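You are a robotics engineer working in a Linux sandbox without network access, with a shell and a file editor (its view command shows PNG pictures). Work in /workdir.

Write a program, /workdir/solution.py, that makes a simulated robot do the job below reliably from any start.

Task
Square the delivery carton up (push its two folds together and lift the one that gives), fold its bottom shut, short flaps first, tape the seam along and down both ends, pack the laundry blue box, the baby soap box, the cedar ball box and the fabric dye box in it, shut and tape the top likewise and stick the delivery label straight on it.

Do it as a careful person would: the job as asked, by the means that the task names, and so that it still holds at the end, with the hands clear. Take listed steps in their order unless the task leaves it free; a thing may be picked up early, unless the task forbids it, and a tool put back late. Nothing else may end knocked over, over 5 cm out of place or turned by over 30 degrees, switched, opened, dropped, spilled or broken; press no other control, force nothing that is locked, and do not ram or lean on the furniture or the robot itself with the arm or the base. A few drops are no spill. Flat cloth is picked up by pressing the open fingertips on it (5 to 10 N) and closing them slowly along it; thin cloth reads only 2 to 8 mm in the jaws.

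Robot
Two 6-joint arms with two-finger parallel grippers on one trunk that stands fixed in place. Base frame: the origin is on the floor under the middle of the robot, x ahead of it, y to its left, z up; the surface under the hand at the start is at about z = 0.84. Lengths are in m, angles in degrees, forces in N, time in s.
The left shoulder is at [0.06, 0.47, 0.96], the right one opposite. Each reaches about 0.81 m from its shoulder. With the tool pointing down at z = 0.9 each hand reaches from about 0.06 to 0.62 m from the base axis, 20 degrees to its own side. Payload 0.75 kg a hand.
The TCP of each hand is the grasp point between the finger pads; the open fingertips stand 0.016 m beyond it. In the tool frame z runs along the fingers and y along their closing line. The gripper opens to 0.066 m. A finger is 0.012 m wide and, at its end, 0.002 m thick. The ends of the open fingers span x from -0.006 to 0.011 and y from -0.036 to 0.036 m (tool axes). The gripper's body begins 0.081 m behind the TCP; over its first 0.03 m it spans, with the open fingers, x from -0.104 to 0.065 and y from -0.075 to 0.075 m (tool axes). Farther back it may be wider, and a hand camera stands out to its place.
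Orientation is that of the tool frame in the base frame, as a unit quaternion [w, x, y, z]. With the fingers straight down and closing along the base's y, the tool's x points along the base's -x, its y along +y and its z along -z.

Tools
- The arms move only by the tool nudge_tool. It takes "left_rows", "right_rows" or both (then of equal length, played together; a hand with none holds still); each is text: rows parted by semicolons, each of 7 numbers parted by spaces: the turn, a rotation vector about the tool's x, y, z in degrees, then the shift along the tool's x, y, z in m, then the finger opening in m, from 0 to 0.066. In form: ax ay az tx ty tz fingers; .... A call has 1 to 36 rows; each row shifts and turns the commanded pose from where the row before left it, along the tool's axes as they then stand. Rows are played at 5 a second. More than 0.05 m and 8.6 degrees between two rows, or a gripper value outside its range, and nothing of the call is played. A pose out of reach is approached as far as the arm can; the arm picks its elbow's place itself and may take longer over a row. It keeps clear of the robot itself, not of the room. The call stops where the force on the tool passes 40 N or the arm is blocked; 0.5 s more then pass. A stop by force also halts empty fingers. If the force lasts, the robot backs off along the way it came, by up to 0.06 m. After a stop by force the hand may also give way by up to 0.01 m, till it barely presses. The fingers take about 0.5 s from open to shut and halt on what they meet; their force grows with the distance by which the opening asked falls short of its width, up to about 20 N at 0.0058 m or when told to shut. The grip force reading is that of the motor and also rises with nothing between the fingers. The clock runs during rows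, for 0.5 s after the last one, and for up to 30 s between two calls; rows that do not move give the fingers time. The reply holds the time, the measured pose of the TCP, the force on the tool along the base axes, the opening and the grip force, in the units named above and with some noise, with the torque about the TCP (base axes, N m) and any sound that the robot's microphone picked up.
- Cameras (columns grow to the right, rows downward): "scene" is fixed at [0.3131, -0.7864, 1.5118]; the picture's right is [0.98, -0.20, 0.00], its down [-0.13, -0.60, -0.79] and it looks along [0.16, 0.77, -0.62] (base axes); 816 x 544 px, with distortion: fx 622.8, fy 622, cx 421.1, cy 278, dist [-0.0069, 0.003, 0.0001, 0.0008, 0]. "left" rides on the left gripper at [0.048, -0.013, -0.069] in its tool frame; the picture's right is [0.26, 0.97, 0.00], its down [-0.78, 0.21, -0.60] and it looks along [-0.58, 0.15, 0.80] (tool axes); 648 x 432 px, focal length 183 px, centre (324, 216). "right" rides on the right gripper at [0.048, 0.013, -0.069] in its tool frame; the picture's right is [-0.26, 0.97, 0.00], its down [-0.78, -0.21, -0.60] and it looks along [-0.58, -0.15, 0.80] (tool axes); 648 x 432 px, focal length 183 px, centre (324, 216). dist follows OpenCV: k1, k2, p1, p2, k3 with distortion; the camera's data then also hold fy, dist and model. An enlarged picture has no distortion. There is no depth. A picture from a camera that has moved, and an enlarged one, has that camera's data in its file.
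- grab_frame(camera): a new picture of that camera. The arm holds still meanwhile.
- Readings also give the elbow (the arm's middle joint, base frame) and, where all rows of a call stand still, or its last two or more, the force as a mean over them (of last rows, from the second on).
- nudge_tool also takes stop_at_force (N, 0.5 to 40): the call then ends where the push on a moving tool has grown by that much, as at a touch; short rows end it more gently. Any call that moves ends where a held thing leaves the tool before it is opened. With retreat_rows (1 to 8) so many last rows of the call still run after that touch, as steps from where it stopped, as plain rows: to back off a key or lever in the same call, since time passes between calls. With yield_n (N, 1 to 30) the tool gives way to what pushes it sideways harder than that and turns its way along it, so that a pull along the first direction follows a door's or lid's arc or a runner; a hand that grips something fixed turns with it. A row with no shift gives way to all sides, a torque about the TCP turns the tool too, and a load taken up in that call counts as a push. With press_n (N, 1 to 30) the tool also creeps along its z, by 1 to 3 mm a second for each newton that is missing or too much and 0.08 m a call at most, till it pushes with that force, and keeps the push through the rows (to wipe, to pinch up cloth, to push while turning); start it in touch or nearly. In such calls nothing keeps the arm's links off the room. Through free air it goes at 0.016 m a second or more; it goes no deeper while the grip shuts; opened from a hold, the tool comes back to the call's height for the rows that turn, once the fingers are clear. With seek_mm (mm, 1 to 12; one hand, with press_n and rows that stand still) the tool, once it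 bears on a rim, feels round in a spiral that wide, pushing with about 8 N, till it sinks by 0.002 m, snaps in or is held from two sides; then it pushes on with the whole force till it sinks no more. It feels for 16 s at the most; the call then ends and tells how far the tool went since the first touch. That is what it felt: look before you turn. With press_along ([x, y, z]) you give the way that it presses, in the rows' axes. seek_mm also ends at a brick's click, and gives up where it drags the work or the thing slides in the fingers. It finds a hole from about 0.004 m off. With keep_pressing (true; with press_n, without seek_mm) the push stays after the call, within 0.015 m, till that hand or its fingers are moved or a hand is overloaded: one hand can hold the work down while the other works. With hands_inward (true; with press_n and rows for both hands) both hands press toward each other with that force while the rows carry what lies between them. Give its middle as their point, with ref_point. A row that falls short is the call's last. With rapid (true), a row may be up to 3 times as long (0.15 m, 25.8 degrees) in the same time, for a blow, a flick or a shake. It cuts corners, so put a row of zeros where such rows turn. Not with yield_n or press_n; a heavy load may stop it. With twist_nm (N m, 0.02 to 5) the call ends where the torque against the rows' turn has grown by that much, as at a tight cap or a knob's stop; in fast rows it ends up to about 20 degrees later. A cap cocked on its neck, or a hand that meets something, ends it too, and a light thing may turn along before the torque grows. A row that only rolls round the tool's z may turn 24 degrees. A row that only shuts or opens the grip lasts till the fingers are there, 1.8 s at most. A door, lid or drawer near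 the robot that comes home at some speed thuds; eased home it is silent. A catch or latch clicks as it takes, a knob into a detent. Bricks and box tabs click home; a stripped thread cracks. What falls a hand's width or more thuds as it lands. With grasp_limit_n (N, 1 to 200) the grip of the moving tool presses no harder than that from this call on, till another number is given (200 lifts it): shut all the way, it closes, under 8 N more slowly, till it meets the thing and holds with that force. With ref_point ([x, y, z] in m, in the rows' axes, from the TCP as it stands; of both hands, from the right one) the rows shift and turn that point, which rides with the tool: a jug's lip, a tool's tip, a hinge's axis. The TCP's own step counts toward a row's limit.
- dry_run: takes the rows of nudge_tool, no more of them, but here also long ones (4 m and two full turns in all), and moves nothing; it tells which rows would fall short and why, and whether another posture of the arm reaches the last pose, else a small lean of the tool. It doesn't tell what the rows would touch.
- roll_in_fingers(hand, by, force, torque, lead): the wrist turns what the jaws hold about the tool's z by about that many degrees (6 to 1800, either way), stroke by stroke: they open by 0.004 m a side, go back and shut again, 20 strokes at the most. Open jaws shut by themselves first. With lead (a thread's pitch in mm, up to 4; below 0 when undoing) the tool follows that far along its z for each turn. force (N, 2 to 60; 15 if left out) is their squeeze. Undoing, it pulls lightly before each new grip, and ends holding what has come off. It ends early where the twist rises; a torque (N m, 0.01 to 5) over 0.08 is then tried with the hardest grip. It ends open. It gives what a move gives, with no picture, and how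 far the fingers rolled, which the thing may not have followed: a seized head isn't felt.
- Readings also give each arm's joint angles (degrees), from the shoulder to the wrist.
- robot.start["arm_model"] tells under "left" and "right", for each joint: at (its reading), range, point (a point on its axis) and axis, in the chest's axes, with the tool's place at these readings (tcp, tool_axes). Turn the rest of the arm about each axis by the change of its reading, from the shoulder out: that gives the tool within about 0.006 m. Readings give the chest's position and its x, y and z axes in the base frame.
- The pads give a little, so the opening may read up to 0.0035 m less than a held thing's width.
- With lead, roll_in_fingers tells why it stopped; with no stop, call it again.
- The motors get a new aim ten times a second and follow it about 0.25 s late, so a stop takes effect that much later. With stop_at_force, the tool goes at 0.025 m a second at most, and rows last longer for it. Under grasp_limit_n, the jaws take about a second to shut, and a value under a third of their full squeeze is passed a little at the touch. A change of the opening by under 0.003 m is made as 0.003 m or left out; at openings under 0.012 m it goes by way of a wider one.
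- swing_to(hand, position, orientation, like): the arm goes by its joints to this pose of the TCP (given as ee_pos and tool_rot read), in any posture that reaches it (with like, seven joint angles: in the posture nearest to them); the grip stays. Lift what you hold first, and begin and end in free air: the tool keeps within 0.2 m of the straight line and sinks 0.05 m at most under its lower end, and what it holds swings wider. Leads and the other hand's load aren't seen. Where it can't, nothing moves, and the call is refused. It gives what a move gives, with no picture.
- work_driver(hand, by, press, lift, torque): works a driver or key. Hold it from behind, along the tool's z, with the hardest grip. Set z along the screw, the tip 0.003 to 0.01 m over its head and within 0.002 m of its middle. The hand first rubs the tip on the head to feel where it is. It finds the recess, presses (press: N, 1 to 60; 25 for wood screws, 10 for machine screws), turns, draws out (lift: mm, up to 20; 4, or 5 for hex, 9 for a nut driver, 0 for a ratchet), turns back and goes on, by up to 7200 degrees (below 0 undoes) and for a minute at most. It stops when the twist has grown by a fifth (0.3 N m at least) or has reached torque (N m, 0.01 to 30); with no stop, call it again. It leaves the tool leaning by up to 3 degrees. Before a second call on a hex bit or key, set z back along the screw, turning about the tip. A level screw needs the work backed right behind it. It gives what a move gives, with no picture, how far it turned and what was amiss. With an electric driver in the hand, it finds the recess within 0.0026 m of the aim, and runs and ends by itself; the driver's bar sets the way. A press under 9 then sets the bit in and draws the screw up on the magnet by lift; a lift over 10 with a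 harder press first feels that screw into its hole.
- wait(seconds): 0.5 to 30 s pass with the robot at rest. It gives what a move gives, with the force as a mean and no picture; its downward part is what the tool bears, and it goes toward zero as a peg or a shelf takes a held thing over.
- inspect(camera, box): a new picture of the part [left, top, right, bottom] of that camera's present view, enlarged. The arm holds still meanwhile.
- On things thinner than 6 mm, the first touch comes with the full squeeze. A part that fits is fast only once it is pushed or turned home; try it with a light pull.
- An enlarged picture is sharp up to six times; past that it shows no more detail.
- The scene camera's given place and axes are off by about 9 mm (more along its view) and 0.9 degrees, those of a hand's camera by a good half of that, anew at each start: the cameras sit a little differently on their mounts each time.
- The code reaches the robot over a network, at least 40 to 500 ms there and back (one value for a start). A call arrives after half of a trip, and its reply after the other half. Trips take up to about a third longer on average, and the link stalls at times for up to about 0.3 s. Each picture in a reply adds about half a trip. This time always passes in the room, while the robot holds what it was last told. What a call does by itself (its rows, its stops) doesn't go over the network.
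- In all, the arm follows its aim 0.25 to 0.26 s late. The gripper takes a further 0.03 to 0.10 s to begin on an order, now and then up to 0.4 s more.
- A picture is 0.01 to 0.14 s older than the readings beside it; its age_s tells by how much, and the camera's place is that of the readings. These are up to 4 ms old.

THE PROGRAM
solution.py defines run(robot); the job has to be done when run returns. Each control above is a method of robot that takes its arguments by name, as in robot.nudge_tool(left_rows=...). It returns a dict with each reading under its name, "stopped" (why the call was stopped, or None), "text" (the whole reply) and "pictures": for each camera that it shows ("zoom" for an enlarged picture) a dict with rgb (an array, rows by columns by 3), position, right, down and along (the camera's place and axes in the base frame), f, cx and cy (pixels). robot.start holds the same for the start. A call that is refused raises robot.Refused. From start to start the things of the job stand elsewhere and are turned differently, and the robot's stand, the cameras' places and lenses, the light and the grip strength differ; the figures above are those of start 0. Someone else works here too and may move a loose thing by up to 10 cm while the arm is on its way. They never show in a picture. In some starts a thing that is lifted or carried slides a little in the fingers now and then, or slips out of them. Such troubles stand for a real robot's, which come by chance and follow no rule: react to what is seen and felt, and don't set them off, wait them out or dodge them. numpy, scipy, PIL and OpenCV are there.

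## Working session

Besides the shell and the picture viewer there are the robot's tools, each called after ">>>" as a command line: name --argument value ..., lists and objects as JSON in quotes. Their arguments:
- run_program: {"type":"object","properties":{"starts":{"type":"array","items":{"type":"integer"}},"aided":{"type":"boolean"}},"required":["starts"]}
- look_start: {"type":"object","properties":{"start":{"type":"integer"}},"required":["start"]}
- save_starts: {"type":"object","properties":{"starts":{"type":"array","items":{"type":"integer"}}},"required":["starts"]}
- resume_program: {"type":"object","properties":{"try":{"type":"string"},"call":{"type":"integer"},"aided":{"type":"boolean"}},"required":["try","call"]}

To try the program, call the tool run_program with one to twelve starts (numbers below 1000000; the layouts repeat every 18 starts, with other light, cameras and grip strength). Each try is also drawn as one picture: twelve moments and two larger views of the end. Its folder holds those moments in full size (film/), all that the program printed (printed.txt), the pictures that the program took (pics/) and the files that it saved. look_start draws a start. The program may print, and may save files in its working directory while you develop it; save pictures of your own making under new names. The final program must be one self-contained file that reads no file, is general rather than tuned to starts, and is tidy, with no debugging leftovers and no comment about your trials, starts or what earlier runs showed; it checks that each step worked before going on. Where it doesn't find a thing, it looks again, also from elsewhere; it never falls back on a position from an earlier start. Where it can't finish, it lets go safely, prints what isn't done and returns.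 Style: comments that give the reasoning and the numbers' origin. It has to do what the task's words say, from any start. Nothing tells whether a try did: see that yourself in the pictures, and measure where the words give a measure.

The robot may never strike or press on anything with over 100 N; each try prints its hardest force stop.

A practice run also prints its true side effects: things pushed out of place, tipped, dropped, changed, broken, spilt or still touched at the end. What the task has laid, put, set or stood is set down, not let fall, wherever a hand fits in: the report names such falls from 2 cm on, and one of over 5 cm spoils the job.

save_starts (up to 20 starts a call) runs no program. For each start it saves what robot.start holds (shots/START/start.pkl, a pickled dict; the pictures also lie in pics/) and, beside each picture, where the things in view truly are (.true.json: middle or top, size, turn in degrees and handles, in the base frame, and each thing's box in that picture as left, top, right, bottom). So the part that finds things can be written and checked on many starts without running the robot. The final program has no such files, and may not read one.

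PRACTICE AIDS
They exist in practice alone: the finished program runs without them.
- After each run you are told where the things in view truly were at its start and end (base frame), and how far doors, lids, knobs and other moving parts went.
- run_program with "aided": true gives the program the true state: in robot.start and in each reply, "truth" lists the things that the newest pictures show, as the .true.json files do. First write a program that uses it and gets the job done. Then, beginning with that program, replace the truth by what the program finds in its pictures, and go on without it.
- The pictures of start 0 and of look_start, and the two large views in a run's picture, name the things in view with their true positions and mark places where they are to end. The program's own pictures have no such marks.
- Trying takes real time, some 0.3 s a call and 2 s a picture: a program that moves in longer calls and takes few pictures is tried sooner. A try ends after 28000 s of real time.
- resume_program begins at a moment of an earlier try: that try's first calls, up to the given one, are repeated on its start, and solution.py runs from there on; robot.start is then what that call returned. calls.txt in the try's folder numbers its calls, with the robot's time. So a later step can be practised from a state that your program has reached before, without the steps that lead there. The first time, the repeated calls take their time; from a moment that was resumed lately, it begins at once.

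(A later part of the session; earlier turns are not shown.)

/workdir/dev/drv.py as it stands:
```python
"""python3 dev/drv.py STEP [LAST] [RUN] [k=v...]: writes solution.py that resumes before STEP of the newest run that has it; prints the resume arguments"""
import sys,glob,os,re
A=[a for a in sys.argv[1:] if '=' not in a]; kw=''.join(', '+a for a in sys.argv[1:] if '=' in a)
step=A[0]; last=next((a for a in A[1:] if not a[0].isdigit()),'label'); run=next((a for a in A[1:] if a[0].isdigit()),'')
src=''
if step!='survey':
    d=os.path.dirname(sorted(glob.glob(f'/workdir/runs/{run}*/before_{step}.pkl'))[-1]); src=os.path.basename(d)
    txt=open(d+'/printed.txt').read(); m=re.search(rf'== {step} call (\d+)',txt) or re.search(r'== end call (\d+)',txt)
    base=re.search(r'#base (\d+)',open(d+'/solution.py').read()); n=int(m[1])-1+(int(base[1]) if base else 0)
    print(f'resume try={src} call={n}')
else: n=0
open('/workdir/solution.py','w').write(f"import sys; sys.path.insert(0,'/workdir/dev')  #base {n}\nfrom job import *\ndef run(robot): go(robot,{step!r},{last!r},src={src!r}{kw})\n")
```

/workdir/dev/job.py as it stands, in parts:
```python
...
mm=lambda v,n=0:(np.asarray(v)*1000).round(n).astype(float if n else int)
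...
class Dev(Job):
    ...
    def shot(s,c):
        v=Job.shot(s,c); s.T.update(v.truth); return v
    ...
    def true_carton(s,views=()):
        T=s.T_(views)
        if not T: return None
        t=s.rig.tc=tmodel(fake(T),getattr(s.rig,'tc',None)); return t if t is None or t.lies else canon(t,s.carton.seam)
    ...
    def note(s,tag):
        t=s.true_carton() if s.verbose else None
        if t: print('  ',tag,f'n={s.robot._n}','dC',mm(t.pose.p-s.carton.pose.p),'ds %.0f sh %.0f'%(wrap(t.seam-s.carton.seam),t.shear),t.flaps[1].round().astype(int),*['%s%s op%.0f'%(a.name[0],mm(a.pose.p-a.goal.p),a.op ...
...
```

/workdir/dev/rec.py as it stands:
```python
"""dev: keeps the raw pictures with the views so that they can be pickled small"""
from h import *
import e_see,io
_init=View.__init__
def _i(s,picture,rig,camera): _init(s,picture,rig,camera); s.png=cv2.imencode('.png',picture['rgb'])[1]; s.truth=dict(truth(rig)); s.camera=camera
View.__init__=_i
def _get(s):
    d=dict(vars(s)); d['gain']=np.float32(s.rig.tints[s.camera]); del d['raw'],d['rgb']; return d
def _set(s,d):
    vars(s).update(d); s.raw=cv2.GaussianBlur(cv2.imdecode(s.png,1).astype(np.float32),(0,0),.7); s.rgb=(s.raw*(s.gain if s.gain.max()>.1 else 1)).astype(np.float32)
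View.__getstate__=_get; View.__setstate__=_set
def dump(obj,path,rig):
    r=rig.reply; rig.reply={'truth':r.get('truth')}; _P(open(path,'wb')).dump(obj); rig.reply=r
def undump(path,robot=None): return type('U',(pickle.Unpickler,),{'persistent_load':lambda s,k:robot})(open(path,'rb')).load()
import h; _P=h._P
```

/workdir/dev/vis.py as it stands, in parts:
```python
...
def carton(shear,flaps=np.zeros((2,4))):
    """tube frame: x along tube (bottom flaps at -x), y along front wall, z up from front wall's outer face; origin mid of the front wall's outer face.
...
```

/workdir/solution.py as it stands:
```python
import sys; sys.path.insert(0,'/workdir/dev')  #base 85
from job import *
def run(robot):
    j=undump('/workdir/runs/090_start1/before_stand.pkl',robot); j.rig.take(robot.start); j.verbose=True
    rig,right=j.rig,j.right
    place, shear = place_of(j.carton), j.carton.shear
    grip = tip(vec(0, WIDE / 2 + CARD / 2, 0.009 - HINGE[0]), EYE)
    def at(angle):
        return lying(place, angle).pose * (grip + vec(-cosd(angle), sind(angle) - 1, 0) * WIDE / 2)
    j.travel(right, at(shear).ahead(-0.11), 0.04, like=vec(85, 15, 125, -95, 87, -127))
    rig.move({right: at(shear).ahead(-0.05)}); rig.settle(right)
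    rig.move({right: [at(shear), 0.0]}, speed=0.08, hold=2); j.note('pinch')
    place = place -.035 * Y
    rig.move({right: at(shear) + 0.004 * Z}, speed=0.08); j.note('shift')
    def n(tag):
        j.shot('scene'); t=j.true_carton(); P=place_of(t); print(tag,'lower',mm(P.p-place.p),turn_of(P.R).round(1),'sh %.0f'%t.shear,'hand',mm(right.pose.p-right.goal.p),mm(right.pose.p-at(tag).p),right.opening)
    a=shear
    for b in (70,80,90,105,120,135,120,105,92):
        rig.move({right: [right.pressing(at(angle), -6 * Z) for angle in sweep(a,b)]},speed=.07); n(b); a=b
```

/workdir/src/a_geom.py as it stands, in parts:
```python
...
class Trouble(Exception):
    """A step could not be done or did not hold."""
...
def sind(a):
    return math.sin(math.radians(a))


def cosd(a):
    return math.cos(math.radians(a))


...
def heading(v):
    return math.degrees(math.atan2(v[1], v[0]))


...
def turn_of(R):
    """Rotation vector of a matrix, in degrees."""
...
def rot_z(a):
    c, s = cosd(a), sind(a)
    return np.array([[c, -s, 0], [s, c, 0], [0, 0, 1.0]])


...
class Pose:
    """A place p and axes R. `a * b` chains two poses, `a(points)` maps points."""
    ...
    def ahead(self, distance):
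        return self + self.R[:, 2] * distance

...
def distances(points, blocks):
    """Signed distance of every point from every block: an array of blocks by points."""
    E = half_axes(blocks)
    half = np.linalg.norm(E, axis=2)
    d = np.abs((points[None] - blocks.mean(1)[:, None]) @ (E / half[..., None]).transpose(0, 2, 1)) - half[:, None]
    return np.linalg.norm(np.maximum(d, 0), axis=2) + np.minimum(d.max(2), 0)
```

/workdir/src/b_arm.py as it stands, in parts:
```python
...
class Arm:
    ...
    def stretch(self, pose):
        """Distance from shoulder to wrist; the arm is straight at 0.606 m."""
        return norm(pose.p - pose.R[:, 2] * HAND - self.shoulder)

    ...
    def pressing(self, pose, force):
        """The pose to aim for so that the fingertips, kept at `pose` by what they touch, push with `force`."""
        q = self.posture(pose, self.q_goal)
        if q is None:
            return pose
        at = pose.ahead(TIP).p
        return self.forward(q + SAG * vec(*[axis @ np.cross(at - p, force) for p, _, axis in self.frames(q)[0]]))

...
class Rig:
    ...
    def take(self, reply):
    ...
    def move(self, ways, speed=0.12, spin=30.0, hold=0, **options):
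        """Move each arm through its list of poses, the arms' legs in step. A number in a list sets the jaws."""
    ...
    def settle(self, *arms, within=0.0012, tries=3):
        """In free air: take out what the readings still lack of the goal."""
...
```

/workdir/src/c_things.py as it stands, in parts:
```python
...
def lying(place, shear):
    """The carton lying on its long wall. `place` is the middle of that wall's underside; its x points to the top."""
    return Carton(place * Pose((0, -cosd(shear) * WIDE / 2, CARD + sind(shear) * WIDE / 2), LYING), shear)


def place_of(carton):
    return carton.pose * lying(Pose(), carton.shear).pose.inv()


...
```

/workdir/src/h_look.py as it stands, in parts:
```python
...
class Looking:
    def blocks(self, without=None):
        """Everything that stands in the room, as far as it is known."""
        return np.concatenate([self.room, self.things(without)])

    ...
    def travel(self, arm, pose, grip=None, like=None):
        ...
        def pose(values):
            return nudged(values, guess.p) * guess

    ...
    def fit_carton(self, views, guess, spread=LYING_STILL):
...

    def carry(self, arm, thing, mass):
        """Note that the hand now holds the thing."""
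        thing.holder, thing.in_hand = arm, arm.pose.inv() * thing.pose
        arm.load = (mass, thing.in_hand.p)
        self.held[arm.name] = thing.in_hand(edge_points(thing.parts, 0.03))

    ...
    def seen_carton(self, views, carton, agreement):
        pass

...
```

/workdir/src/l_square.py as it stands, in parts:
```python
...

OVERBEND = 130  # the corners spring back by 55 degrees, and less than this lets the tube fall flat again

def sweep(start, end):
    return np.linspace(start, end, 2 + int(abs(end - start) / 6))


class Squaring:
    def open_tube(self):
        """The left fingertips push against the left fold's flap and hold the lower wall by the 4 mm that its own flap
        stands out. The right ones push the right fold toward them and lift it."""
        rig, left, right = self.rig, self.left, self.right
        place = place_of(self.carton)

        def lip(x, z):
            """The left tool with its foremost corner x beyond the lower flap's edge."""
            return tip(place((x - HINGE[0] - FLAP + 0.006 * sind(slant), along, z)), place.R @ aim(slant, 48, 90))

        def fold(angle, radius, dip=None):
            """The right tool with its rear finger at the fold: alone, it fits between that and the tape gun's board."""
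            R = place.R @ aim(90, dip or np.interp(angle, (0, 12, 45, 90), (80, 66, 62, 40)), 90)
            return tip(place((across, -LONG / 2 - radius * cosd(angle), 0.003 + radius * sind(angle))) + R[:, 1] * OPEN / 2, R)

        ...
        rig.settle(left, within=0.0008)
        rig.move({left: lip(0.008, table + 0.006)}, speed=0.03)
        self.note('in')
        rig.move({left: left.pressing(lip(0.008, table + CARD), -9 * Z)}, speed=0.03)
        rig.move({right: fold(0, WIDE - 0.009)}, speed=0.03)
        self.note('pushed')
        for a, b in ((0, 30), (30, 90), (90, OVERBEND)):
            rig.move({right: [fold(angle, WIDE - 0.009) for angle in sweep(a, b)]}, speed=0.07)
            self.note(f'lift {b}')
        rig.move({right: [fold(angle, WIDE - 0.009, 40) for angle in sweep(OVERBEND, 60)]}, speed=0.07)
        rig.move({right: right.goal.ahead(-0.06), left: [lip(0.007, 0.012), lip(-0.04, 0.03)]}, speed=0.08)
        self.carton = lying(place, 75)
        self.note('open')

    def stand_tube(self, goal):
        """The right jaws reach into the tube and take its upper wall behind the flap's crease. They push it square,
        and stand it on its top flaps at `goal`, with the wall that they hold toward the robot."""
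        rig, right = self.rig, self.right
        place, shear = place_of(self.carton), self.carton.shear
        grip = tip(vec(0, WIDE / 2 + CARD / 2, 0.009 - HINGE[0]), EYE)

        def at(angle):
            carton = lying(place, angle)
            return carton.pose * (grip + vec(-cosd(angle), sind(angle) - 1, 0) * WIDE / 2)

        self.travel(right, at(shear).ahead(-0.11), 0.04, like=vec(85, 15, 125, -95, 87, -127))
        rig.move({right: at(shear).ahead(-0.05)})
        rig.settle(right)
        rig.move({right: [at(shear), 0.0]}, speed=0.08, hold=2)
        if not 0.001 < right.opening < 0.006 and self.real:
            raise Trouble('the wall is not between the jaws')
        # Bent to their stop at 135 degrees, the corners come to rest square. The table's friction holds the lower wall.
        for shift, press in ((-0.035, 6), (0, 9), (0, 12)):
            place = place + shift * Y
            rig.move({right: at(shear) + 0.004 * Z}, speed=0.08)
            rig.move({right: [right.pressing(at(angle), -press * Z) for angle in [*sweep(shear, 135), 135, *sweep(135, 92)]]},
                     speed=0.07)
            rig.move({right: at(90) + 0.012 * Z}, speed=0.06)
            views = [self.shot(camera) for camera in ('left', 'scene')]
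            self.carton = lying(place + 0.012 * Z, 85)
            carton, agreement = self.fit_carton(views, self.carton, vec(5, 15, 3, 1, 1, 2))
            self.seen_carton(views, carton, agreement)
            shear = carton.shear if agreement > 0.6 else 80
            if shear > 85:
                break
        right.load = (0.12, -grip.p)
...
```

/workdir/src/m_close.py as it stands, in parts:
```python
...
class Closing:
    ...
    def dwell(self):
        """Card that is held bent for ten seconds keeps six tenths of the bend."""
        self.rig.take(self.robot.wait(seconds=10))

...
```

>>> resume_program --try "090_start1" --call 85 --aided true

```text
start 1: the program ran to its end; ended at 143 s after 25 calls; force stops 0; side effects: pc carton back is still touched; pc carton back bottom is still touched; picture: runs/092_start1/film.png
truly, at the start (base frame, m): laundry blue box middle [0.427, 0.199, 0.869], turned -90.0 degrees; delivery carton inside top [0.4, -0.115, 0.918], turned -90.0 degrees; baby soap box middle [0.427, 0.089, 0.868], turned -90.0 degrees; cedar ball box middle [0.342, 0.2, 0.87], turned -90.0 degrees; fabric dye box middle [0.342, 0.09, 0.867], turned -90.0 degrees; delivery label middle [0.552, 0.143, 0.926], turned -90.0 degrees; delivery carton left bottom flap middle [0.36, -0.08, 0.848], turned to 0.0 degrees (shut 90.0, open 0.0); delivery carton front bottom flap middle [0.356, -0.115, 0.842], turned to 0.0 degrees (shut 90.0, open 0.0); delivery carton left wall middle [0.445, -0.08, 0.848], turned to 2.0 degrees (shut 90.0, open 0.0); delivery carton back bottom flap middle [0.356, -0.265, 0.851], turned to 0.0 degrees (shut 90.0, open 0.0); goods board middle [0.472, 0.144, 0.845], turned -90.0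 degrees; delivery carton right bottom flap middle [0.36, -0.3, 0.844], turned to -0.0 degrees (shut 90.0, open 0.0); delivery carton back wall middle [0.445, -0.265, 0.851], turned to 178.0 degrees (shut 90.0, open 0.0); delivery carton left top flap middle [0.53, -0.08, 0.848], turned to 0.0 degrees (shut 90.0, open 0.0); delivery carton front top flap middle [0.534, -0.115, 0.842], turned to 0.0 degrees (shut 90.0, open 0.0); label feeder middle [0.578, 0.143, 0.888], turned -90.0 degrees
truly, at the end (base frame, m): delivery carton middle [0.453, -0.096, 0.843], turned -92.0 degrees; laundry blue box middle [0.427, 0.199, 0.869], turned -90.0 degrees; baby soap box middle [0.427, 0.089, 0.868], turned -90.0 degrees; cedar ball box middle [0.342, 0.2, 0.87], turned -90.0 degrees; fabric dye box middle [0.342, 0.09, 0.867], turned -90.0 degrees; delivery label middle [0.552, 0.143, 0.926], turned -90.0 degrees; delivery carton back bottom flap middle [0.365, -0.142, 0.989], turned to 0.5 degrees (shut 90.0, open 0.0); delivery carton back wall middle [0.454, -0.145, 0.988], turned to 109.3 degrees (shut 90.0, open 0.0); delivery carton right bottom flap middle [0.365, -0.229, 0.916], turned to -0.0 degrees (shut 90.0, open 0.0); delivery carton right wall middle [0.45, -0.232, 0.915], turned to 70.7 degrees (shut 90.0, open 0.0); delivery carton back top flap middle [0.542, -0.148, 0.987], turned to 0.0 degrees (shut 90.0, open 0.0); delivery carton left bottom flap middle [0.372, -0.007, 0.917], turned to 1.4 degrees (shut 90.0, open 0.0); delivery carton front bottom flap middle [0.365, -0.093, 0.845], turned to 1.3 degrees (shut 90.0, open 0.0); delivery carton left wall middle [0.457, -0.009, 0.916], turned to 70.7 degrees (shut 90.0, open 0.0); delivery carton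 right top flap middle [0.535, -0.235, 0.914], turned to -0.0 degrees (shut 90.0, open 0.0); delivery carton left top flap middle [0.542, -0.011, 0.915], turned to 0.0 degrees (shut 90.0, open 0.0)
truly, parts that move: delivery carton left bottom flap turns from 90 (shut) to 0 (open) degrees: 0 at the start, 0 to 1.5 on the way, 1.4 at the end; delivery carton front bottom flap turns from 90 (shut) to 0 (open) degrees: 0 at the start, -0.1 to 2.3 on the way, 1.3 at the end; delivery carton left wall turns from 90 (shut) to 0 (open) degrees: 2 at the start, 2 to 109.4 on the way, 70.7 at the end; delivery carton back bottom flap turns from 90 (shut) to 0 (open) degrees: 0 at the start, -1.3 to 0.8 on the way, 0.5 at the end; delivery carton right bottom flap turns from 90 (shut) to 0 (open) degrees: -0 at the start, -0 to -0 on the way, -0 at the end; delivery carton back wall turns from 90 (shut) to 0 (open) degrees: 178 at the start, 70.6 to 178 on the way, 109.3 at the end; delivery carton left top flap turns from 90 (shut) to 0 (open) degrees: 0 at the start, 0 to 0 on the way, 0 at the end; delivery carton front top flap turns from 90 (shut) to 0 (open) degrees: 0 at the start, 0 to 0 on the way, 0 at the end
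   pinch n=7 dC [4 1 0] ds 0 sh 68 [0 0 0 0] l[-1  1  1] op66 r[1 1 0] op3
   shift n=8 dC [  4 -37   2] ds -0 sh 71 [0 0 0 0] l[-1  1  1] op66 r[ 1  2 -1] op3
70 lower [ 6 11  0] [ 0.   0.1 -2.7] sh 64 hand [2 0 1] [ 1 -1 -5] 0.0027
80 lower [ 6 32  0] [ 0.   0.1 -2.4] sh 67 hand [ 2  1 -2] [ 1  0 -9] 0.0027
90 lower [ 5 51  1] [-0.4  0.2 -2.3] sh 69 hand [ 0  0 -1] [ 0 -1 -8] 0.0027
105 lower [ 7 68  0] [-0.   0.  -2.4] sh 78 hand [ 1  0 10] [ 1 -1  2] 0.0027
120 lower [ 7 67  0] [-0.  -0.1 -2.3] sh 93 hand [ 2  2 28] [ 2  1 20] 0.003
135 lower [ 7 65  2] [ 0.  -2.2 -2. ] sh 109 hand [-3 11 44] [-3  9 35] 0.003
120 lower [ 7 65  1] [-0.1 -1.3 -2. ] sh 95 hand [-1  6 28] [-2  5 19] 0.0027
105 lower [ 7 65  0] [-0.  -0.5 -2.3] sh 80 hand [ 0  2 11] [0 1 3] 0.0027
92 lower [ 3 52  1] [-0.   0.7 -2.6] sh 71 hand [-1  1  1] [-1  0 -6] 0.0027
```

```bash
cd /workdir; cat > /tmp/e.py <<'EOF'
p='src/l_square.py'; s=open(p).read()
s=s.replace("OVERBEND = 130  # the corners spring back by 55 degrees, and less than this lets the tube fall flat again","OVERBEND = 132  # the corners keep six tenths of this; much less lets the tube fall flat again")
s=s.replace("            self.note(f'lift {b}')\n","        self.note('lift')\n        self.dwell()\n")
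s=s.replace("""            rig.move({right: [right.pressing(at(angle), -press * Z) for angle in [*sweep(shear, 135), 135, *sweep(135, 92)]]},
                     speed=0.07)
""","""            rig.move({right: [right.pressing(at(angle), -press * Z) for angle in sweep(shear, 135)]}, speed=0.07)
            self.note('bent')
            self.dwell()
            rig.move({right: [right.pressing(at(angle), -press * Z) for angle in sweep(135, 92)]}, speed=0.07)
""")
s=s.replace("((-0.035, 6), (0, 9), (0, 12))","((-0.035, 5), (0, 8), (0, 8))")
open(p,'w').write(s)
EOF
python3 /tmp/e.py; python3 dev/drv.py open 089 verbose=True
```

```text
resume try=089_start1 call=58
```

>>> resume_program --try "089_start1" --call 58 --aided true

```text
start 1: the program ran to its end; ended at 103 s after 19 calls; force stops 1, the hardest at 40 N; side effects: pc carton back is still touched; pc carton right is still touched; picture: runs/093_start1/film.png
truly, at the start (base frame, m): laundry blue box middle [0.427, 0.199, 0.869], turned -90.0 degrees; delivery carton inside top [0.4, -0.115, 0.918], turned -90.0 degrees; baby soap box middle [0.427, 0.089, 0.868], turned -90.0 degrees; cedar ball box middle [0.342, 0.2, 0.87], turned -90.0 degrees; fabric dye box middle [0.342, 0.09, 0.867], turned -90.0 degrees; delivery label middle [0.552, 0.143, 0.926], turned -90.0 degrees; delivery carton left bottom flap middle [0.36, -0.08, 0.848], turned to 0.0 degrees (shut 90.0, open 0.0); delivery carton front bottom flap middle [0.356, -0.115, 0.842], turned to 0.0 degrees (shut 90.0, open 0.0); delivery carton left wall middle [0.445, -0.08, 0.848], turned to 2.0 degrees (shut 90.0, open 0.0); delivery carton back bottom flap middle [0.356, -0.265, 0.851], turned to 0.0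 degrees (shut 90.0, open 0.0); goods board middle [0.472, 0.144, 0.845], turned -90.0 degrees; delivery carton right bottom flap middle [0.36, -0.3, 0.844], turned to -0.0 degrees (shut 90.0, open 0.0); delivery carton back wall middle [0.445, -0.265, 0.851], turned to 178.0 degrees (shut 90.0, open 0.0); delivery carton left top flap middle [0.53, -0.08, 0.848], turned to 0.0 degrees (shut 90.0, open 0.0); delivery carton front top flap middle [0.534, -0.115, 0.842], turned to 0.0 degrees (shut 90.0, open 0.0); label feeder middle [0.578, 0.143, 0.888], turned -90.0 degrees
truly, at the end (base frame, m): delivery carton middle [0.462, -0.068, 0.885], turned -88.0 degrees; laundry blue box middle [0.428, 0.203, 0.869], turned -90.0 degrees; delivery carton inside top [0.416, -0.04, 0.956], turned -88.0 degrees; baby soap box middle [0.427, 0.093, 0.868], turned -90.0 degrees; cedar ball box middle [0.343, 0.203, 0.87], turned -90.0 degrees; fabric dye box middle [0.342, 0.094, 0.867], turned -90.0 degrees; delivery label middle [0.553, 0.147, 0.926], turned -91.0 degrees; delivery carton right wall middle [0.468, -0.208, 0.994], turned to 36.5 degrees (shut 90.0, open 0.0); delivery carton back wall middle [0.465, -0.142, 1.018], turned to 143.5 degrees (shut 90.0, open 0.0); delivery carton right top flap middle [0.553, -0.204, 0.994], turned to -0.0 degrees (shut 90.0, open 0.0); delivery carton front bottom flap middle [0.373, -0.072, 0.885], turned to -0.4 degrees (shut 90.0, open 0.0); delivery carton back top flap middle [0.554, -0.138, 1.018], turned to 0.0 degrees (shut 90.0, open 0.0); delivery carton right bottom flap middle [0.383, -0.211, 0.994], turned to -0.0 degrees (shut 90.0, open 0.0); delivery carton left bottom flap middle [0.374, -0.007, 0.909],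 turned to 1.0 degrees (shut 90.0, open 0.0); delivery carton back bottom flap middle [0.376, -0.146, 1.018], turned to -0.3 degrees (shut 90.0, open 0.0); delivery carton left wall middle [0.459, -0.002, 0.909], turned to 36.5 degrees (shut 90.0, open 0.0)
truly, parts that move: delivery carton left bottom flap turns from 90 (shut) to 0 (open) degrees: 0 at the start, 0 to 1 on the way, 1 at the end; delivery carton front bottom flap turns from 90 (shut) to 0 (open) degrees: 0 at the start, -0.4 to 1.1 on the way, -0.4 at the end; delivery carton left wall turns from 90 (shut) to 0 (open) degrees: 2 at the start, 2 to 36.5 on the way, 36.5 at the end; delivery carton back bottom flap turns from 90 (shut) to 0 (open) degrees: 0 at the start, -0.3 to 0 on the way, -0.3 at the end; delivery carton right bottom flap turns from 90 (shut) to 0 (open) degrees: -0 at the start, -0 to -0 on the way, -0 at the end; delivery carton back wall turns from 90 (shut) to 0 (open) degrees: 178 at the start, 143.5 to 178 on the way, 143.5 at the end; delivery carton left top flap turns from 90 (shut) to 0 (open) degrees: 0 at the start, 0 to 0 on the way, 0 at the end; delivery carton front top flap turns from 90 (shut) to 0 (open) degrees: 0 at the start, -0.9 to 0.5 on the way, -0.9 at the end
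== open call 1 t=0
gap 0.014634388586286143 0.03
   felt -0.0010 -25 n=10 dC [0 0 0] ds 0 sh 2 [0 0 0 0] l[0 0 4] op0 r[ 0 -1 -1] op65
   in n=15 dC [3 0 0] ds -2 sh 2 [0 0 0 0] l[ 0  0 -1] op0 r[ 0 -1 -2] op65
   pushed n=17 dC [4 0 0] ds -1 sh 2 [0 0 0 0] l[ 2 -5 16] op0 r[  3 -10  -1] op66
TROUBLE a move was stopped: stopped in row 8 (right hand): the force on the tool passed its limit at 40 N (the readings are from after the stop); the commanded pose is now the measured one call 20
Traceback (most recent call last):
  File "/workdir/dev/job.py", line 72, in go
    try: getattr(j,'step_'+name.rstrip('2'))()
         ~~~~~~~~~~~~~~~~~~~~~~~~~~~~~~~~~~~^^
  File "/workdir/src/z_job.py", line 30, in step_open
    self.open_tube()
    ~~~~~~~~~~~~~~^^
  File "/workdir/src/l_square.py", line 51, in open_tube
    rig.move({right: [fold(angle, WIDE - 0.009) for angle in sweep(a, b)]}, speed=0.07)
    ~~~~~~~~^^^^^^^^^^^^^^^^^^^^^^^^^^^^^^^^^^^^^^^^^^^^^^^^^^^^^^^^^^^^^^^^^^^^^^^^^^^
  File "/workdir/src/b_arm.py", line 283, in move
    raise Stopped(f'a move was stopped: {stop}')
a_geom.Stopped: a move was stopped: stopped in row 8 (right hand): the force on the tool passed its limit at 40 N (the readings are from after the stop); the commanded pose is now the measured one
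```

```bash
cd /workdir; ls runs/093*/film; tail -22 runs/093*/calls.txt; cat runs/015*/solution.py; cat runs/015*/printed.txt | head -30
```

```text
00_76s.png
01_76s.png
02_83s.png
03_83s.png
04_88s.png
05_88s.png
06_94s.png
07_94s.png
08_101s.png
09_101s.png
10_103s.png
11_103s.png
56 74.7 s grab_frame
57 76.4 s swing_to
58 76.5 s grab_frame
59 78.2 s swing_to
60 79.4 s swing_to
61 81.0 s nudge_tool
62 82.8 s swing_to
63 84.2 s nudge_tool
64 85.0 s nudge_tool
65 85.9 s nudge_tool
66 86.7 s nudge_tool
67 87.9 s nudge_tool
68 89.0 s nudge_tool
69 89.8 s nudge_tool
70 90.6 s nudge_tool
71 91.4 s nudge_tool
72 92.6 s nudge_tool
73 94.0 s nudge_tool
74 95.2 s nudge_tool
75 97.7 s nudge_tool
76 100.7 s nudge_tool
77 103.0 s nudge_tool
import sys; sys.path.insert(0,'/workdir/dev')
from h import *
def run(robot):
    g=load(robot,'sq105'); L,R=g.arms
    def at(a,RR,r=.143): return tip((.41,-.225-r*cosd(a),.8415+r*sind(a)),RR)
    def RRa(a): return aim(90,np.interp(a,[45,90,130],[68,40,40]))
    def go(a0,a1):
        g.move({R:[at(a,RRa(a)) for a in np.linspace(a0,a1,2+int(abs(a1-a0)/4))]},speed=.08); show(g,str(a1),R); tcarton(g)
    go(105,55); go(55,40); go(40,25)
    go(25,120); go(120,135); pic(g)
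    go(135,95); go(95,80); go(80,65); go(65,50)
    pic(g); 
    g.take(robot.wait(seconds=20)); tcarton(g)
55 n=2 r p=[ 0.412 -0.315 0.973] err=[ 1.7 -0.3 0.2] F=[11. 2. 1.] op=0.0
 carton ([0.448, -0.116, 0.842], -89.0, 0) in ([0.404, -0.116, 0.919], -89.0) bbf=0 btf=0 bw=121 fbf=-0 lbf=-0 lw=59 rbf=-0 rtf=-0 rw=59
40 n=3 r p=[ 0.413 -0.342 0.951] err=[ 2.6 -1.1 3.1] F=[ 2. -3. 9.] op=0.0
 carton ([0.448, -0.115, 0.842], -89.0, 0) in ([0.404, -0.116, 0.918], -89.0) bbf=0 btf=0 bw=135 fbf=-0 lbf=-0 lw=45 rbf=-0 rtf=-0 rw=45
25 n=4 r p=[ 0.413 -0.365 0.919] err=[ 3.3 -4.2 2.1] F=[ 3. -6. 9.] op=0.0
 carton ([0.448, -0.115, 0.842], -89.0, 0) in ([0.404, -0.116, 0.918], -89.0) bbf=0 btf=0 bw=151 fbf=-0 lbf=-0 lw=29 rbf=-0 rtf=-0 rw=29
120 n=5 r p=[ 0.411 -0.166 0.975] err=[ 0.9 -0.6 -0.2] F=[-12. -8.  0.] op=0.0
 carton ([0.449, -0.115, 0.842], -89.0, 0) in ([0.404, -0.116, 0.919], -89.0) bbf=0 btf=0 bw=57 fbf=-0 ftf=0 lbf=-0 ltf=0 lw=123 rbf=-0 rtf=-0 rw=123
135 n=6 r p=[ 0.414 -0.14  0.958] err=[ 4.4 -3.4 5.5] F=[-18. -18.  7.] op=0.0
 carton ([0.451, -0.113, 0.842], -89.0, 0) in ([0.407, -0.114, 0.919], -89.0) bbf=0 btf=-2 bw=45 fbf=-0 ftf=0 lbf=-0 ltf=5 lw=135 rbf=-0 rtf=-0 rw=135
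95 n=8 r p=[ 0.411 -0.224 0.993] err=[ 1.4 0.7 -0.8] F=[13. 4. -1.] op=0.0
 carton ([0.452, -0.112, 0.842], -88.0, 0) in ([0.407, -0.113, 0.918], -88.0) bbf=0 btf=-1 bw=83 fbf=-0 ftf=0 lbf=-0 ltf=1 lw=97 rbf=-0 rtf=-0 rw=97
80 n=9 r p=[ 0.41 -0.26  0.994] err=[0.5 0.4 0.2] F=[-1. 1. -8.] op=0.0
 carton ([0.452, -0.112, 0.842], -88.0, 0) in ([0.407, -0.113, 0.918], -88.0) bbf=0 btf=-1 bw=98 fbf=-0 ftf=0 lbf=-0 ltf=1 lw=82 rbf=-0 rtf=-0 rw=82
65 n=10 r p=[ 0.41 -0.295 0.985] err=[-0.2 -0.3 1. ] F=[ 3. 1. -5.] op=0.0
 carton ([0.452, -0.112, 0.842], -88.0, 0) in ([0.407, -0.113, 0.918], -88.0) bbf=0 btf=-1 bw=101 fbf=-0 ftf=0 lbf=-0 lw=79 rbf=-0 rtf=-0 rw=79
50 n=11 r p=[ 0.411 -0.324 0.966] err=[ 0.7 -0.4 0.8] F=[2. 0. 5.] op=0.0
 carton ([0.452, -0.112, 0.842], -88.0, 0) in ([0.407, -0.113, 0.918], -88.0) bbf=0 bw=101 fbf=-0 ftf=0 lbf=-0 lw=79 rbf=-0 rtf=-0 rw=79
 carton ([0.452, -0.112, 0.842], -88.0, 0) in ([0.407, -0.114, 0.918], -88.0) bbf=0 bw=101 fbf=-0 ftf=0 lbf=-0 lw=79 rbf=-0 rtf=-0 rw=79
```

View /workdir/runs/093_start1/film.png

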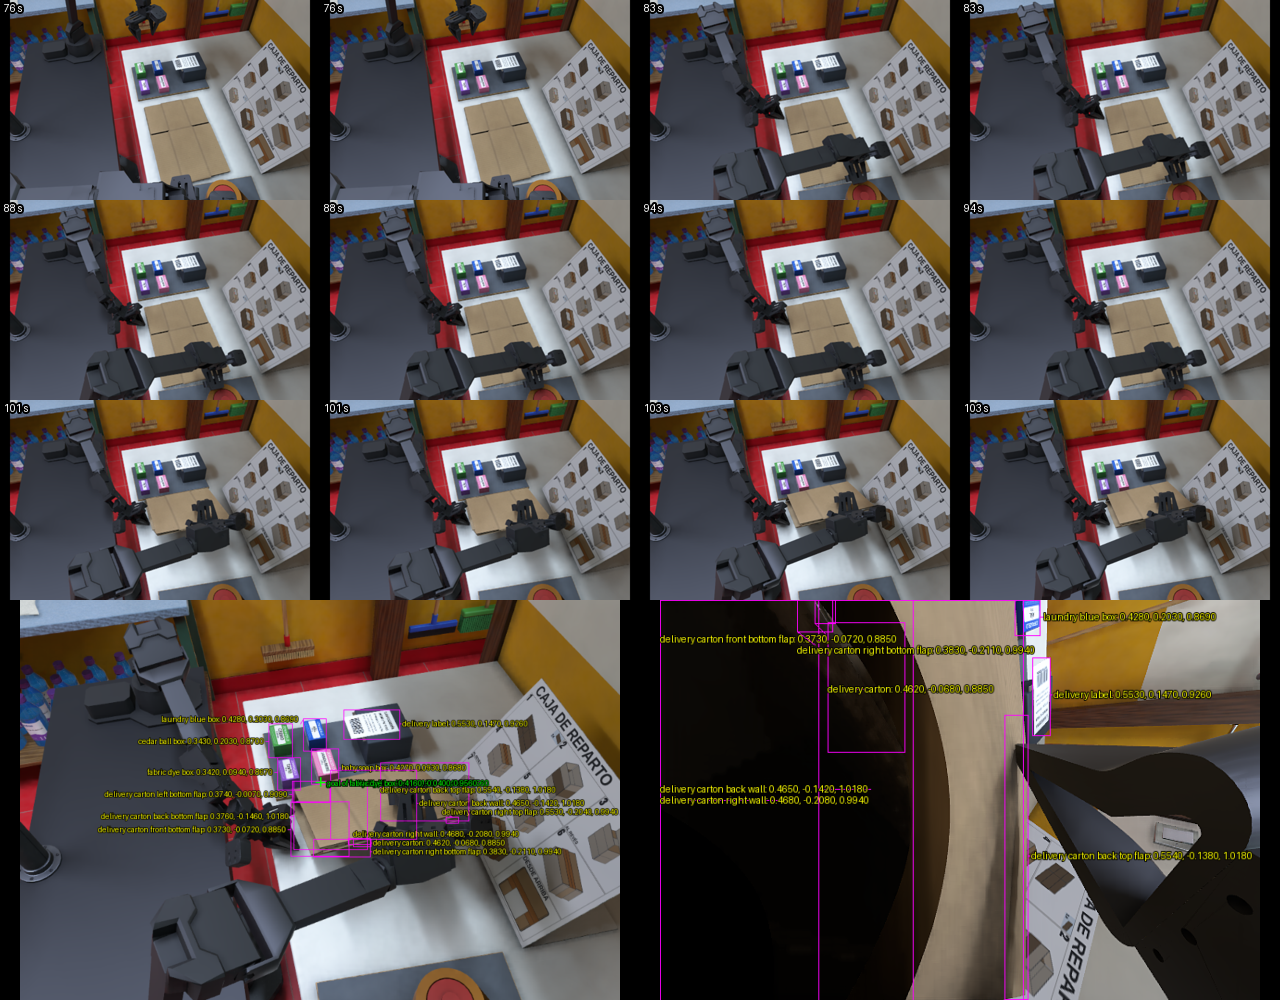

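```bash
cd /workdir; cat > dev/exp_lip.py <<'EOF'
from job import *
def attempt(j,dip=48,along=.012,slant=-25,across=.03,push=.009,h=.006,enter=.008,press=9,top=30,more=0):
    rig,left,right=j.rig,j.left,j.right
    j.shot('scene'); j.carton=j.true_carton(); place=place_of(j.carton); place=Pose(vec(*place.p[:2],TABLE),rot_z(heading(place.R[:,0])))
    print('---',dict(dip=dip,along=along,slant=slant,across=across,push=push,h=h,enter=enter,press=press),'sh0 %.1f'%j.carton.shear,mm(place.p))
    def lip(x,z): return tip(place((x-HINGE[0]-FLAP+.006*sind(slant),along,z)),place.R@aim(slant,dip,90))
    def fold(angle,radius):
        R=place.R@aim(90,np.interp(angle,(0,12,45,90),(80,66,62,40)),90)
        return tip(place((across,-LONG/2-radius*cosd(angle),.003+radius*sind(angle)))+R[:,1]*OPEN/2,R)
    o=[]
    def n(tag):
        j.shot('scene'); t=j.true_carton(); P=place_of(t); T=P.inv()(left.pose.ahead(TIP).p); r=turn_of(place.R.T@P.R)
        o.append('%s: e%.1f z%.1f sh%.0f d%s r%s'%(tag,(T[0]+HINGE[0]+FLAP-.006*sind(slant))*1e3,T[2]*1e3,t.shear,mm(P.p-place.p),r.round().astype(int)))
    gap=distances(place([(across,-LONG/2-WIDE,.005)]),j.boards[0].blocks()).min()
    beside=fold(0,WIDE+np.clip(gap-.008,.003,.007))
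    j.travel(right,beside+.05*Z,OPEN); j.travel(left,lip(-.01,.05),0)
    rig.move({left:lip(-.01,.012),right:beside+.016*Z},speed=.06); rig.settle(left,right)
    rig.move({left:left.pressing(lip(-.01,0),-3*Z),right:beside},speed=.03)
    table=left.pose.ahead(TIP).p[2]-TABLE; o.append('st %.3f felt %.1f gap %.0f rz %.1f'%(left.stretch(lip(0,0)),table*1e3,gap*1e3,(right.pose.p-right.goal.p)[2]*1e3))
    rig.move({left:lip(-.01,table+h)},speed=.03); rig.settle(left,within=.0008)
    rig.move({left:lip(enter,table+h)},speed=.03); n('in')
    rig.move({left:left.pressing(lip(enter+more,table+CARD),-press*Z)},speed=.03); n('press')
    rig.move({right:fold(0,WIDE-push)},speed=.03); n('push')
    a=0
    for b in (6,14,top):
        rig.move({right:[fold(x,WIDE-push) for x in sweep(a,b)]},speed=.06); n(b); a=b
    rig.move({right:[fold(x,WIDE-push*.5) for x in sweep(a,0)]+[beside]},speed=.06)
    rig.move({right:beside+.05*Z,left:[lip(0,.012),lip(-.02,.03)]},speed=.08)
    print('   '+'\n   '.join(' | '.join(o[k:k+4]).replace('  ',' ').replace('[ ','[') for k in (0,4)))
EOF
cat > solution.py <<'EOF'
import sys; sys.path.insert(0,'/workdir/dev')
from exp_lip import *
def run(robot):
    j=undump('/workdir/runs/089_start1/before_open.pkl',robot); j.rig.take(robot.start)
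    attempt(j,top=20)
    attempt(j,top=20,across=-.04)
    attempt(j,top=20,across=-.04,dip=42,along=-.025,slant=-35,h=.005)
    attempt(j,top=20,across=-.04,dip=42,along=.04,slant=-15,h=.005)
    attempt(j,top=20,across=-.04,dip=42,along=0,slant=-25,push=.004)
EOF
```

```text
(no output)
```

>>> resume_program --try "089_start1" --call 58 --aided true

```text
start 1: the program ran to its end; ended at 198 s after 128 calls; force stops 0; side effects: none; picture: runs/094_start1/film.png
truly, at the start (base frame, m): laundry blue box middle [0.427, 0.199, 0.869], turned -90.0 degrees; delivery carton inside top [0.4, -0.115, 0.918], turned -90.0 degrees; baby soap box middle [0.427, 0.089, 0.868], turned -90.0 degrees; cedar ball box middle [0.342, 0.2, 0.87], turned -90.0 degrees; fabric dye box middle [0.342, 0.09, 0.867], turned -90.0 degrees; delivery label middle [0.552, 0.143, 0.926], turned -90.0 degrees; delivery carton left bottom flap middle [0.36, -0.08, 0.848], turned to 0.0 degrees (shut 90.0, open 0.0); delivery carton front bottom flap middle [0.356, -0.115, 0.842], turned to 0.0 degrees (shut 90.0, open 0.0); delivery carton left wall middle [0.445, -0.08, 0.848], turned to 2.0 degrees (shut 90.0, open 0.0); delivery carton back bottom flap middle [0.356, -0.265, 0.851], turned to 0.0 degrees (shut 90.0, open 0.0); goods board middle [0.472, 0.144, 0.845], turned -90.0 degrees; delivery carton right bottom flap middle [0.36, -0.3, 0.844], turned to -0.0 degrees (shut 90.0, open 0.0); delivery carton back wall middle [0.445, -0.265, 0.851], turned to 178.0 degrees (shut 90.0, open 0.0); delivery carton left top flap middle [0.53, -0.08, 0.848], turned to 0.0 degrees (shut 90.0, open 0.0); delivery carton front top flap middle [0.534, -0.115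, 0.842], turned to 0.0 degrees (shut 90.0, open 0.0); label feeder middle [0.578, 0.143, 0.888], turned -90.0 degrees
truly, at the end (base frame, m): delivery carton middle [0.463, -0.105, 0.842], turned -92.0 degrees; laundry blue box middle [0.427, 0.199, 0.869], turned -90.0 degrees; delivery carton inside top [0.419, -0.103, 0.919], turned -92.0 degrees; baby soap box middle [0.427, 0.089, 0.868], turned -90.0 degrees; cedar ball box middle [0.342, 0.2, 0.87], turned -90.0 degrees; fabric dye box middle [0.342, 0.09, 0.867], turned -90.0 degrees; delivery label middle [0.552, 0.143, 0.926], turned -90.0 degrees; delivery carton front bottom flap middle [0.375, -0.102, 0.842], turned to -0.1 degrees (shut 90.0, open 0.0); delivery carton left bottom flap middle [0.38, -0.067, 0.85], turned to -0.5 degrees (shut 90.0, open 0.0); delivery carton right bottom flap middle [0.371, -0.287, 0.846], turned to 0.0 degrees (shut 90.0, open 0.0); delivery carton back wall middle [0.457, -0.255, 0.854], turned to 176.8 degrees (shut 90.0, open 0.0); delivery carton back bottom flap middle [0.369, -0.251, 0.854], turned to 0.0 degrees (shut 90.0, open 0.0); delivery carton right top flap middle [0.541, -0.293, 0.846], turned to -0.0 degrees (shut 90.0, open 0.0); tape gun board middle [0.463, -0.471, 0.845], turned -95.0 degrees; red tape gun middle [0.459, -0.479, 0.88], turned -9.0 degrees; delivery carton back top flap middle [0.546, -0.258, 0.854], turned to 0.0 degrees (shut 90.0, open 0.0)
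truly, parts that move: delivery carton left bottom flap turns from 90 (shut) to 0 (open) degrees: 0 at the start, -0.6 to 0 on the way, -0.5 at the end; delivery carton front bottom flap turns from 90 (shut) to 0 (open) degrees: 0 at the start, -0.1 to 0 on the way, -0.1 at the end; delivery carton left wall turns from 90 (shut) to 0 (open) degrees: 2 at the start, 2 to 21.7 on the way, 3.2 at the end; delivery carton back bottom flap turns from 90 (shut) to 0 (open) degrees: 0 at the start, 0 to 0 on the way, 0 at the end; delivery carton right bottom flap turns from 90 (shut) to 0 (open) degrees: -0 at the start, -0 to -0 on the way, 0 at the end; delivery carton back wall turns from 90 (shut) to 0 (open) degrees: 178 at the start, 158.3 to 178 on the way, 176.8 at the end; delivery carton left top flap turns from 90 (shut) to 0 (open) degrees: 0 at the start, 0 to 0 on the way, 0 at the end; delivery carton front top flap turns from 90 (shut) to 0 (open) degrees: 0 at the start, 0 to 0 on the way, 0 at the end
--- {'dip': 48, 'along': 0.012, 'slant': -25, 'across': 0.03, 'push': 0.009, 'h': 0.006, 'enter': 0.008, 'press': 9} sh0 2.0 [ 453 -120  840]
   st 0.532 felt -1.1 gap 15 rz -1.8 | in: e2.1 z3.5 sh2 d[4 0 1] r[0 0 -1] | press: e3.0 z2.1 sh2 d[4 0 0] r[0 0 -1] | push: e2.6 z2.2 sh2 d[5 0 0] r[0 0 -1]
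   6: e2.4 z2.1 sh6 d[5 0 0] r[0 0 -1] | 14: e2.6 z2.2 sh12 d[5 1 4] r[0 -2 -1] | 20: e2.2 z2.3 sh16 d[6 2 8] r[0 -3 -1]
--- {'dip': 48, 'along': 0.012, 'slant': -25, 'across': -0.04, 'push': 0.009, 'h': 0.006, 'enter': 0.008, 'press': 9} sh0 2.0 [ 457 -115  840]
   st 0.528 felt -0.9 gap 14 rz -0.1 | in: e1.9 z3.3 sh2 d[4 0 0] r[0 0 -1] | press: e2.4 z1.9 sh2 d[4 0 0] r[0 0 -1] | push: e2.6 z1.7 sh2 d[4 1 0] r[0 0 0]
   6: e2.4 z2.0 sh8 d[5 0 0] r[0 0 -1] | 14: e2.5 z1.7 sh16 d[5 0 0] r[0 0 -1] | 20: e2.5 z1.6 sh22 d[5 1 0] r[0 0 0]
--- {'dip': 42, 'along': -0.025, 'slant': -35, 'across': -0.04, 'push': 0.009, 'h': 0.005, 'enter': 0.008, 'press': 9} sh0 3.4 [ 460 -112  840]
   st 0.528 felt -0.9 gap 18 rz 0.9 | in: e3.3 z3.1 sh2 d[3 -2 0] r[0 0 -1] | press: e3.9 z1.9 sh2 d[3 -2 0] r[0 0 -1] | push: e3.6 z2.1 sh2 d[4 1 0] r[0 0 0]
   6: e3.6 z1.9 sh8 d[3 2 0] r[0 0 0] | 14: e3.7 z1.7 sh16 d[3 2 0] r[0 0 0] | 20: e4.0 z1.9 sh21 d[3 2 0] r[0 0 0]
--- {'dip': 42, 'along': 0.04, 'slant': -15, 'across': -0.04, 'push': 0.009, 'h': 0.005, 'enter': 0.008, 'press': 9} sh0 2.6 [ 463 -110  840]
   st 0.506 felt -0.5 gap 20 rz -1.0 | in: e3.1 z2.4 sh2 d[3 -1 1] r[0 0 -1] | press: e3.8 z2.4 sh2 d[4 -1 0] r[0 0 -1] | push: e3.7 z2.1 sh2 d[4 0 0] r[0 0 -1]
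   6: e4.1 z2.0 sh8 d[4 0 1] r[0 0 -1] | 14: e4.4 z2.3 sh16 d[4 1 0] r[0 0 0] | 20: e4.6 z2.3 sh22 d[4 1 0] r[0 0 0]
--- {'dip': 42, 'along': 0, 'slant': -25, 'across': -0.04, 'push': 0.004, 'h': 0.006, 'enter': 0.008, 'press': 9} sh0 3.0 [ 467 -109  840]
   st 0.520 felt -0.8 gap 22 rz 0.2 | in: e3.8 z3.2 sh2 d[4 -2 0] r[0 0 -1] | press: e4.1 z1.9 sh2 d[4 -2 0] r[0 0 -1] | push: e4.2 z1.9 sh2 d[4 -2 0] r[0 0 -1]
   6: e4.0 z2.0 sh8 d[4 -1 0] r[0 0 -1] | 14: e3.9 z2.2 sh16 d[4 -1 0] r[0 0 -1] | 20: e4.0 z2.1 sh21 d[4 -1 0] r[0 0 -1]
```

```bash
cd /workdir; cat > /tmp/e.py <<'EOF'
p='src/l_square.py'; s=open(p).read()
a=s.index("        def lip(x, z):"); b=s.index("    def stand_tube")
s=s[:a]+'''        across = -0.04  # lifted any farther from the left hand, the carton would tip and slip from under it

        def lip(x, z):
            """The left tool with its foremost corner x beyond the lower flap's edge."""
            return tip(place((x - HINGE[0] - FLAP + 0.006 * sind(slant), along, z)), place.R @ aim(slant, 42, 90))

        def fold(angle, radius=WIDE - 0.007, dip=None):
            """The right tool with its rear finger at the fold: alone, it fits between that and the tape gun's board."""
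            R = place.R @ aim(90, dip or np.interp(angle, (0, 14, 45, 90), (83, 66, 62, 40)), 90)
            return tip(place((across, -LONG / 2 - radius * cosd(angle), 0.003 + radius * sind(angle))) + R[:, 1] * OPEN / 2, R)

        for slant, along in ((-25, 0), (-35, 0), (-45, 0.01), (-55, 0.025), (-62, 0.042), (-62, 0.06)):
            if left.stretch(lip(0.01, 0)) < REACH:
                break
        gap = distances(place([(across, -LONG / 2 - WIDE, 0.005)]), self.boards[0].blocks()).min()
        beside = fold(0, WIDE + np.clip(gap - 0.007, 0.003, 0.007))
        self.travel(right, beside + 0.05 * Z, OPEN)
        self.travel(left, lip(-0.01, 0.05), 0)
        self.carton_stays()
        rig.move({left: lip(-0.01, 0.012), right: beside + 0.016 * Z}, speed=0.06)
        rig.settle(left, right)
        # The lip is only 3.5 mm high, so the left fingers feel for the table first.
        rig.move({left: left.pressing(lip(-0.01, 0), -3 * Z), right: beside}, speed=0.03)
        table = left.pose.ahead(TIP).p[2] - TABLE
        self.note(f'felt {table:.4f} {slant} gap {gap:.3f}')
        rig.move({left: lip(-0.01, table + 0.006)}, speed=0.03)
        rig.settle(left, within=0.0008)
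        rig.move({left: lip(0.007, table + 0.006)}, speed=0.03)
        rig.move({left: left.pressing(lip(0.007, table + CARD), -9 * Z)}, speed=0.03)
        reached = 0
        for angle in (0, 8, 18, 40, OVERBEND):
            self.note(f'lift {reached} {left.pose.ahead(TIP).p[2] - TABLE - table:.4f}')
            if left.pose.ahead(TIP).p[2] < TABLE + table + CARD / 3:
                break  # the left fingers have dropped off the lip
            rig.move({right: [fold(angle) for angle in sweep(reached, angle)]}, speed=0.07 if angle else 0.03)
            reached = angle
        else:
            self.dwell()
        back = [fold(angle, dip=40) for angle in sweep(OVERBEND, 60)] if reached == OVERBEND else map(fold, sweep(reached, 2))
        rig.move({right: list(back)}, speed=0.07)
        rig.move({right: right.goal.ahead(-0.06), left: [lip(0.004, 0.012), lip(-0.04, 0.03)]}, speed=0.08)
        self.carton = lying(place, 78 if reached == OVERBEND else 3)

'''+s[b:]
s=s.replace("        place = place_of(self.carton)\n\n        across","        place = place_of(self.carton)\n        across")
open(p,'w').write(s)
p='src/h_look.py'; s=open(p).read()
s=s.replace("    def carry(self, arm","""    def carton_stays(self, within=0.005):
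        \"\"\"From where the hands are now, just before they touch the carton: is it still where it was seen?\"\"\"
        views = [self.shot(camera) for camera in ('left', 'right', 'scene')]
        carton, agreement = self.fit_carton(views, self.carton)
        self.seen_carton(views, carton, agreement)
        if agreement < 0.5 or np.abs(carton.blocks()[::3] - self.carton.blocks()[::3]).max() > within:
            raise Trouble('the carton has been moved')

    def carry(self, arm""")
open(p,'w').write(s)
EOF
python3 /tmp/e.py; python3 dev/drv.py open 089 verbose=True
```

```text
resume try=089_start1 call=58
```

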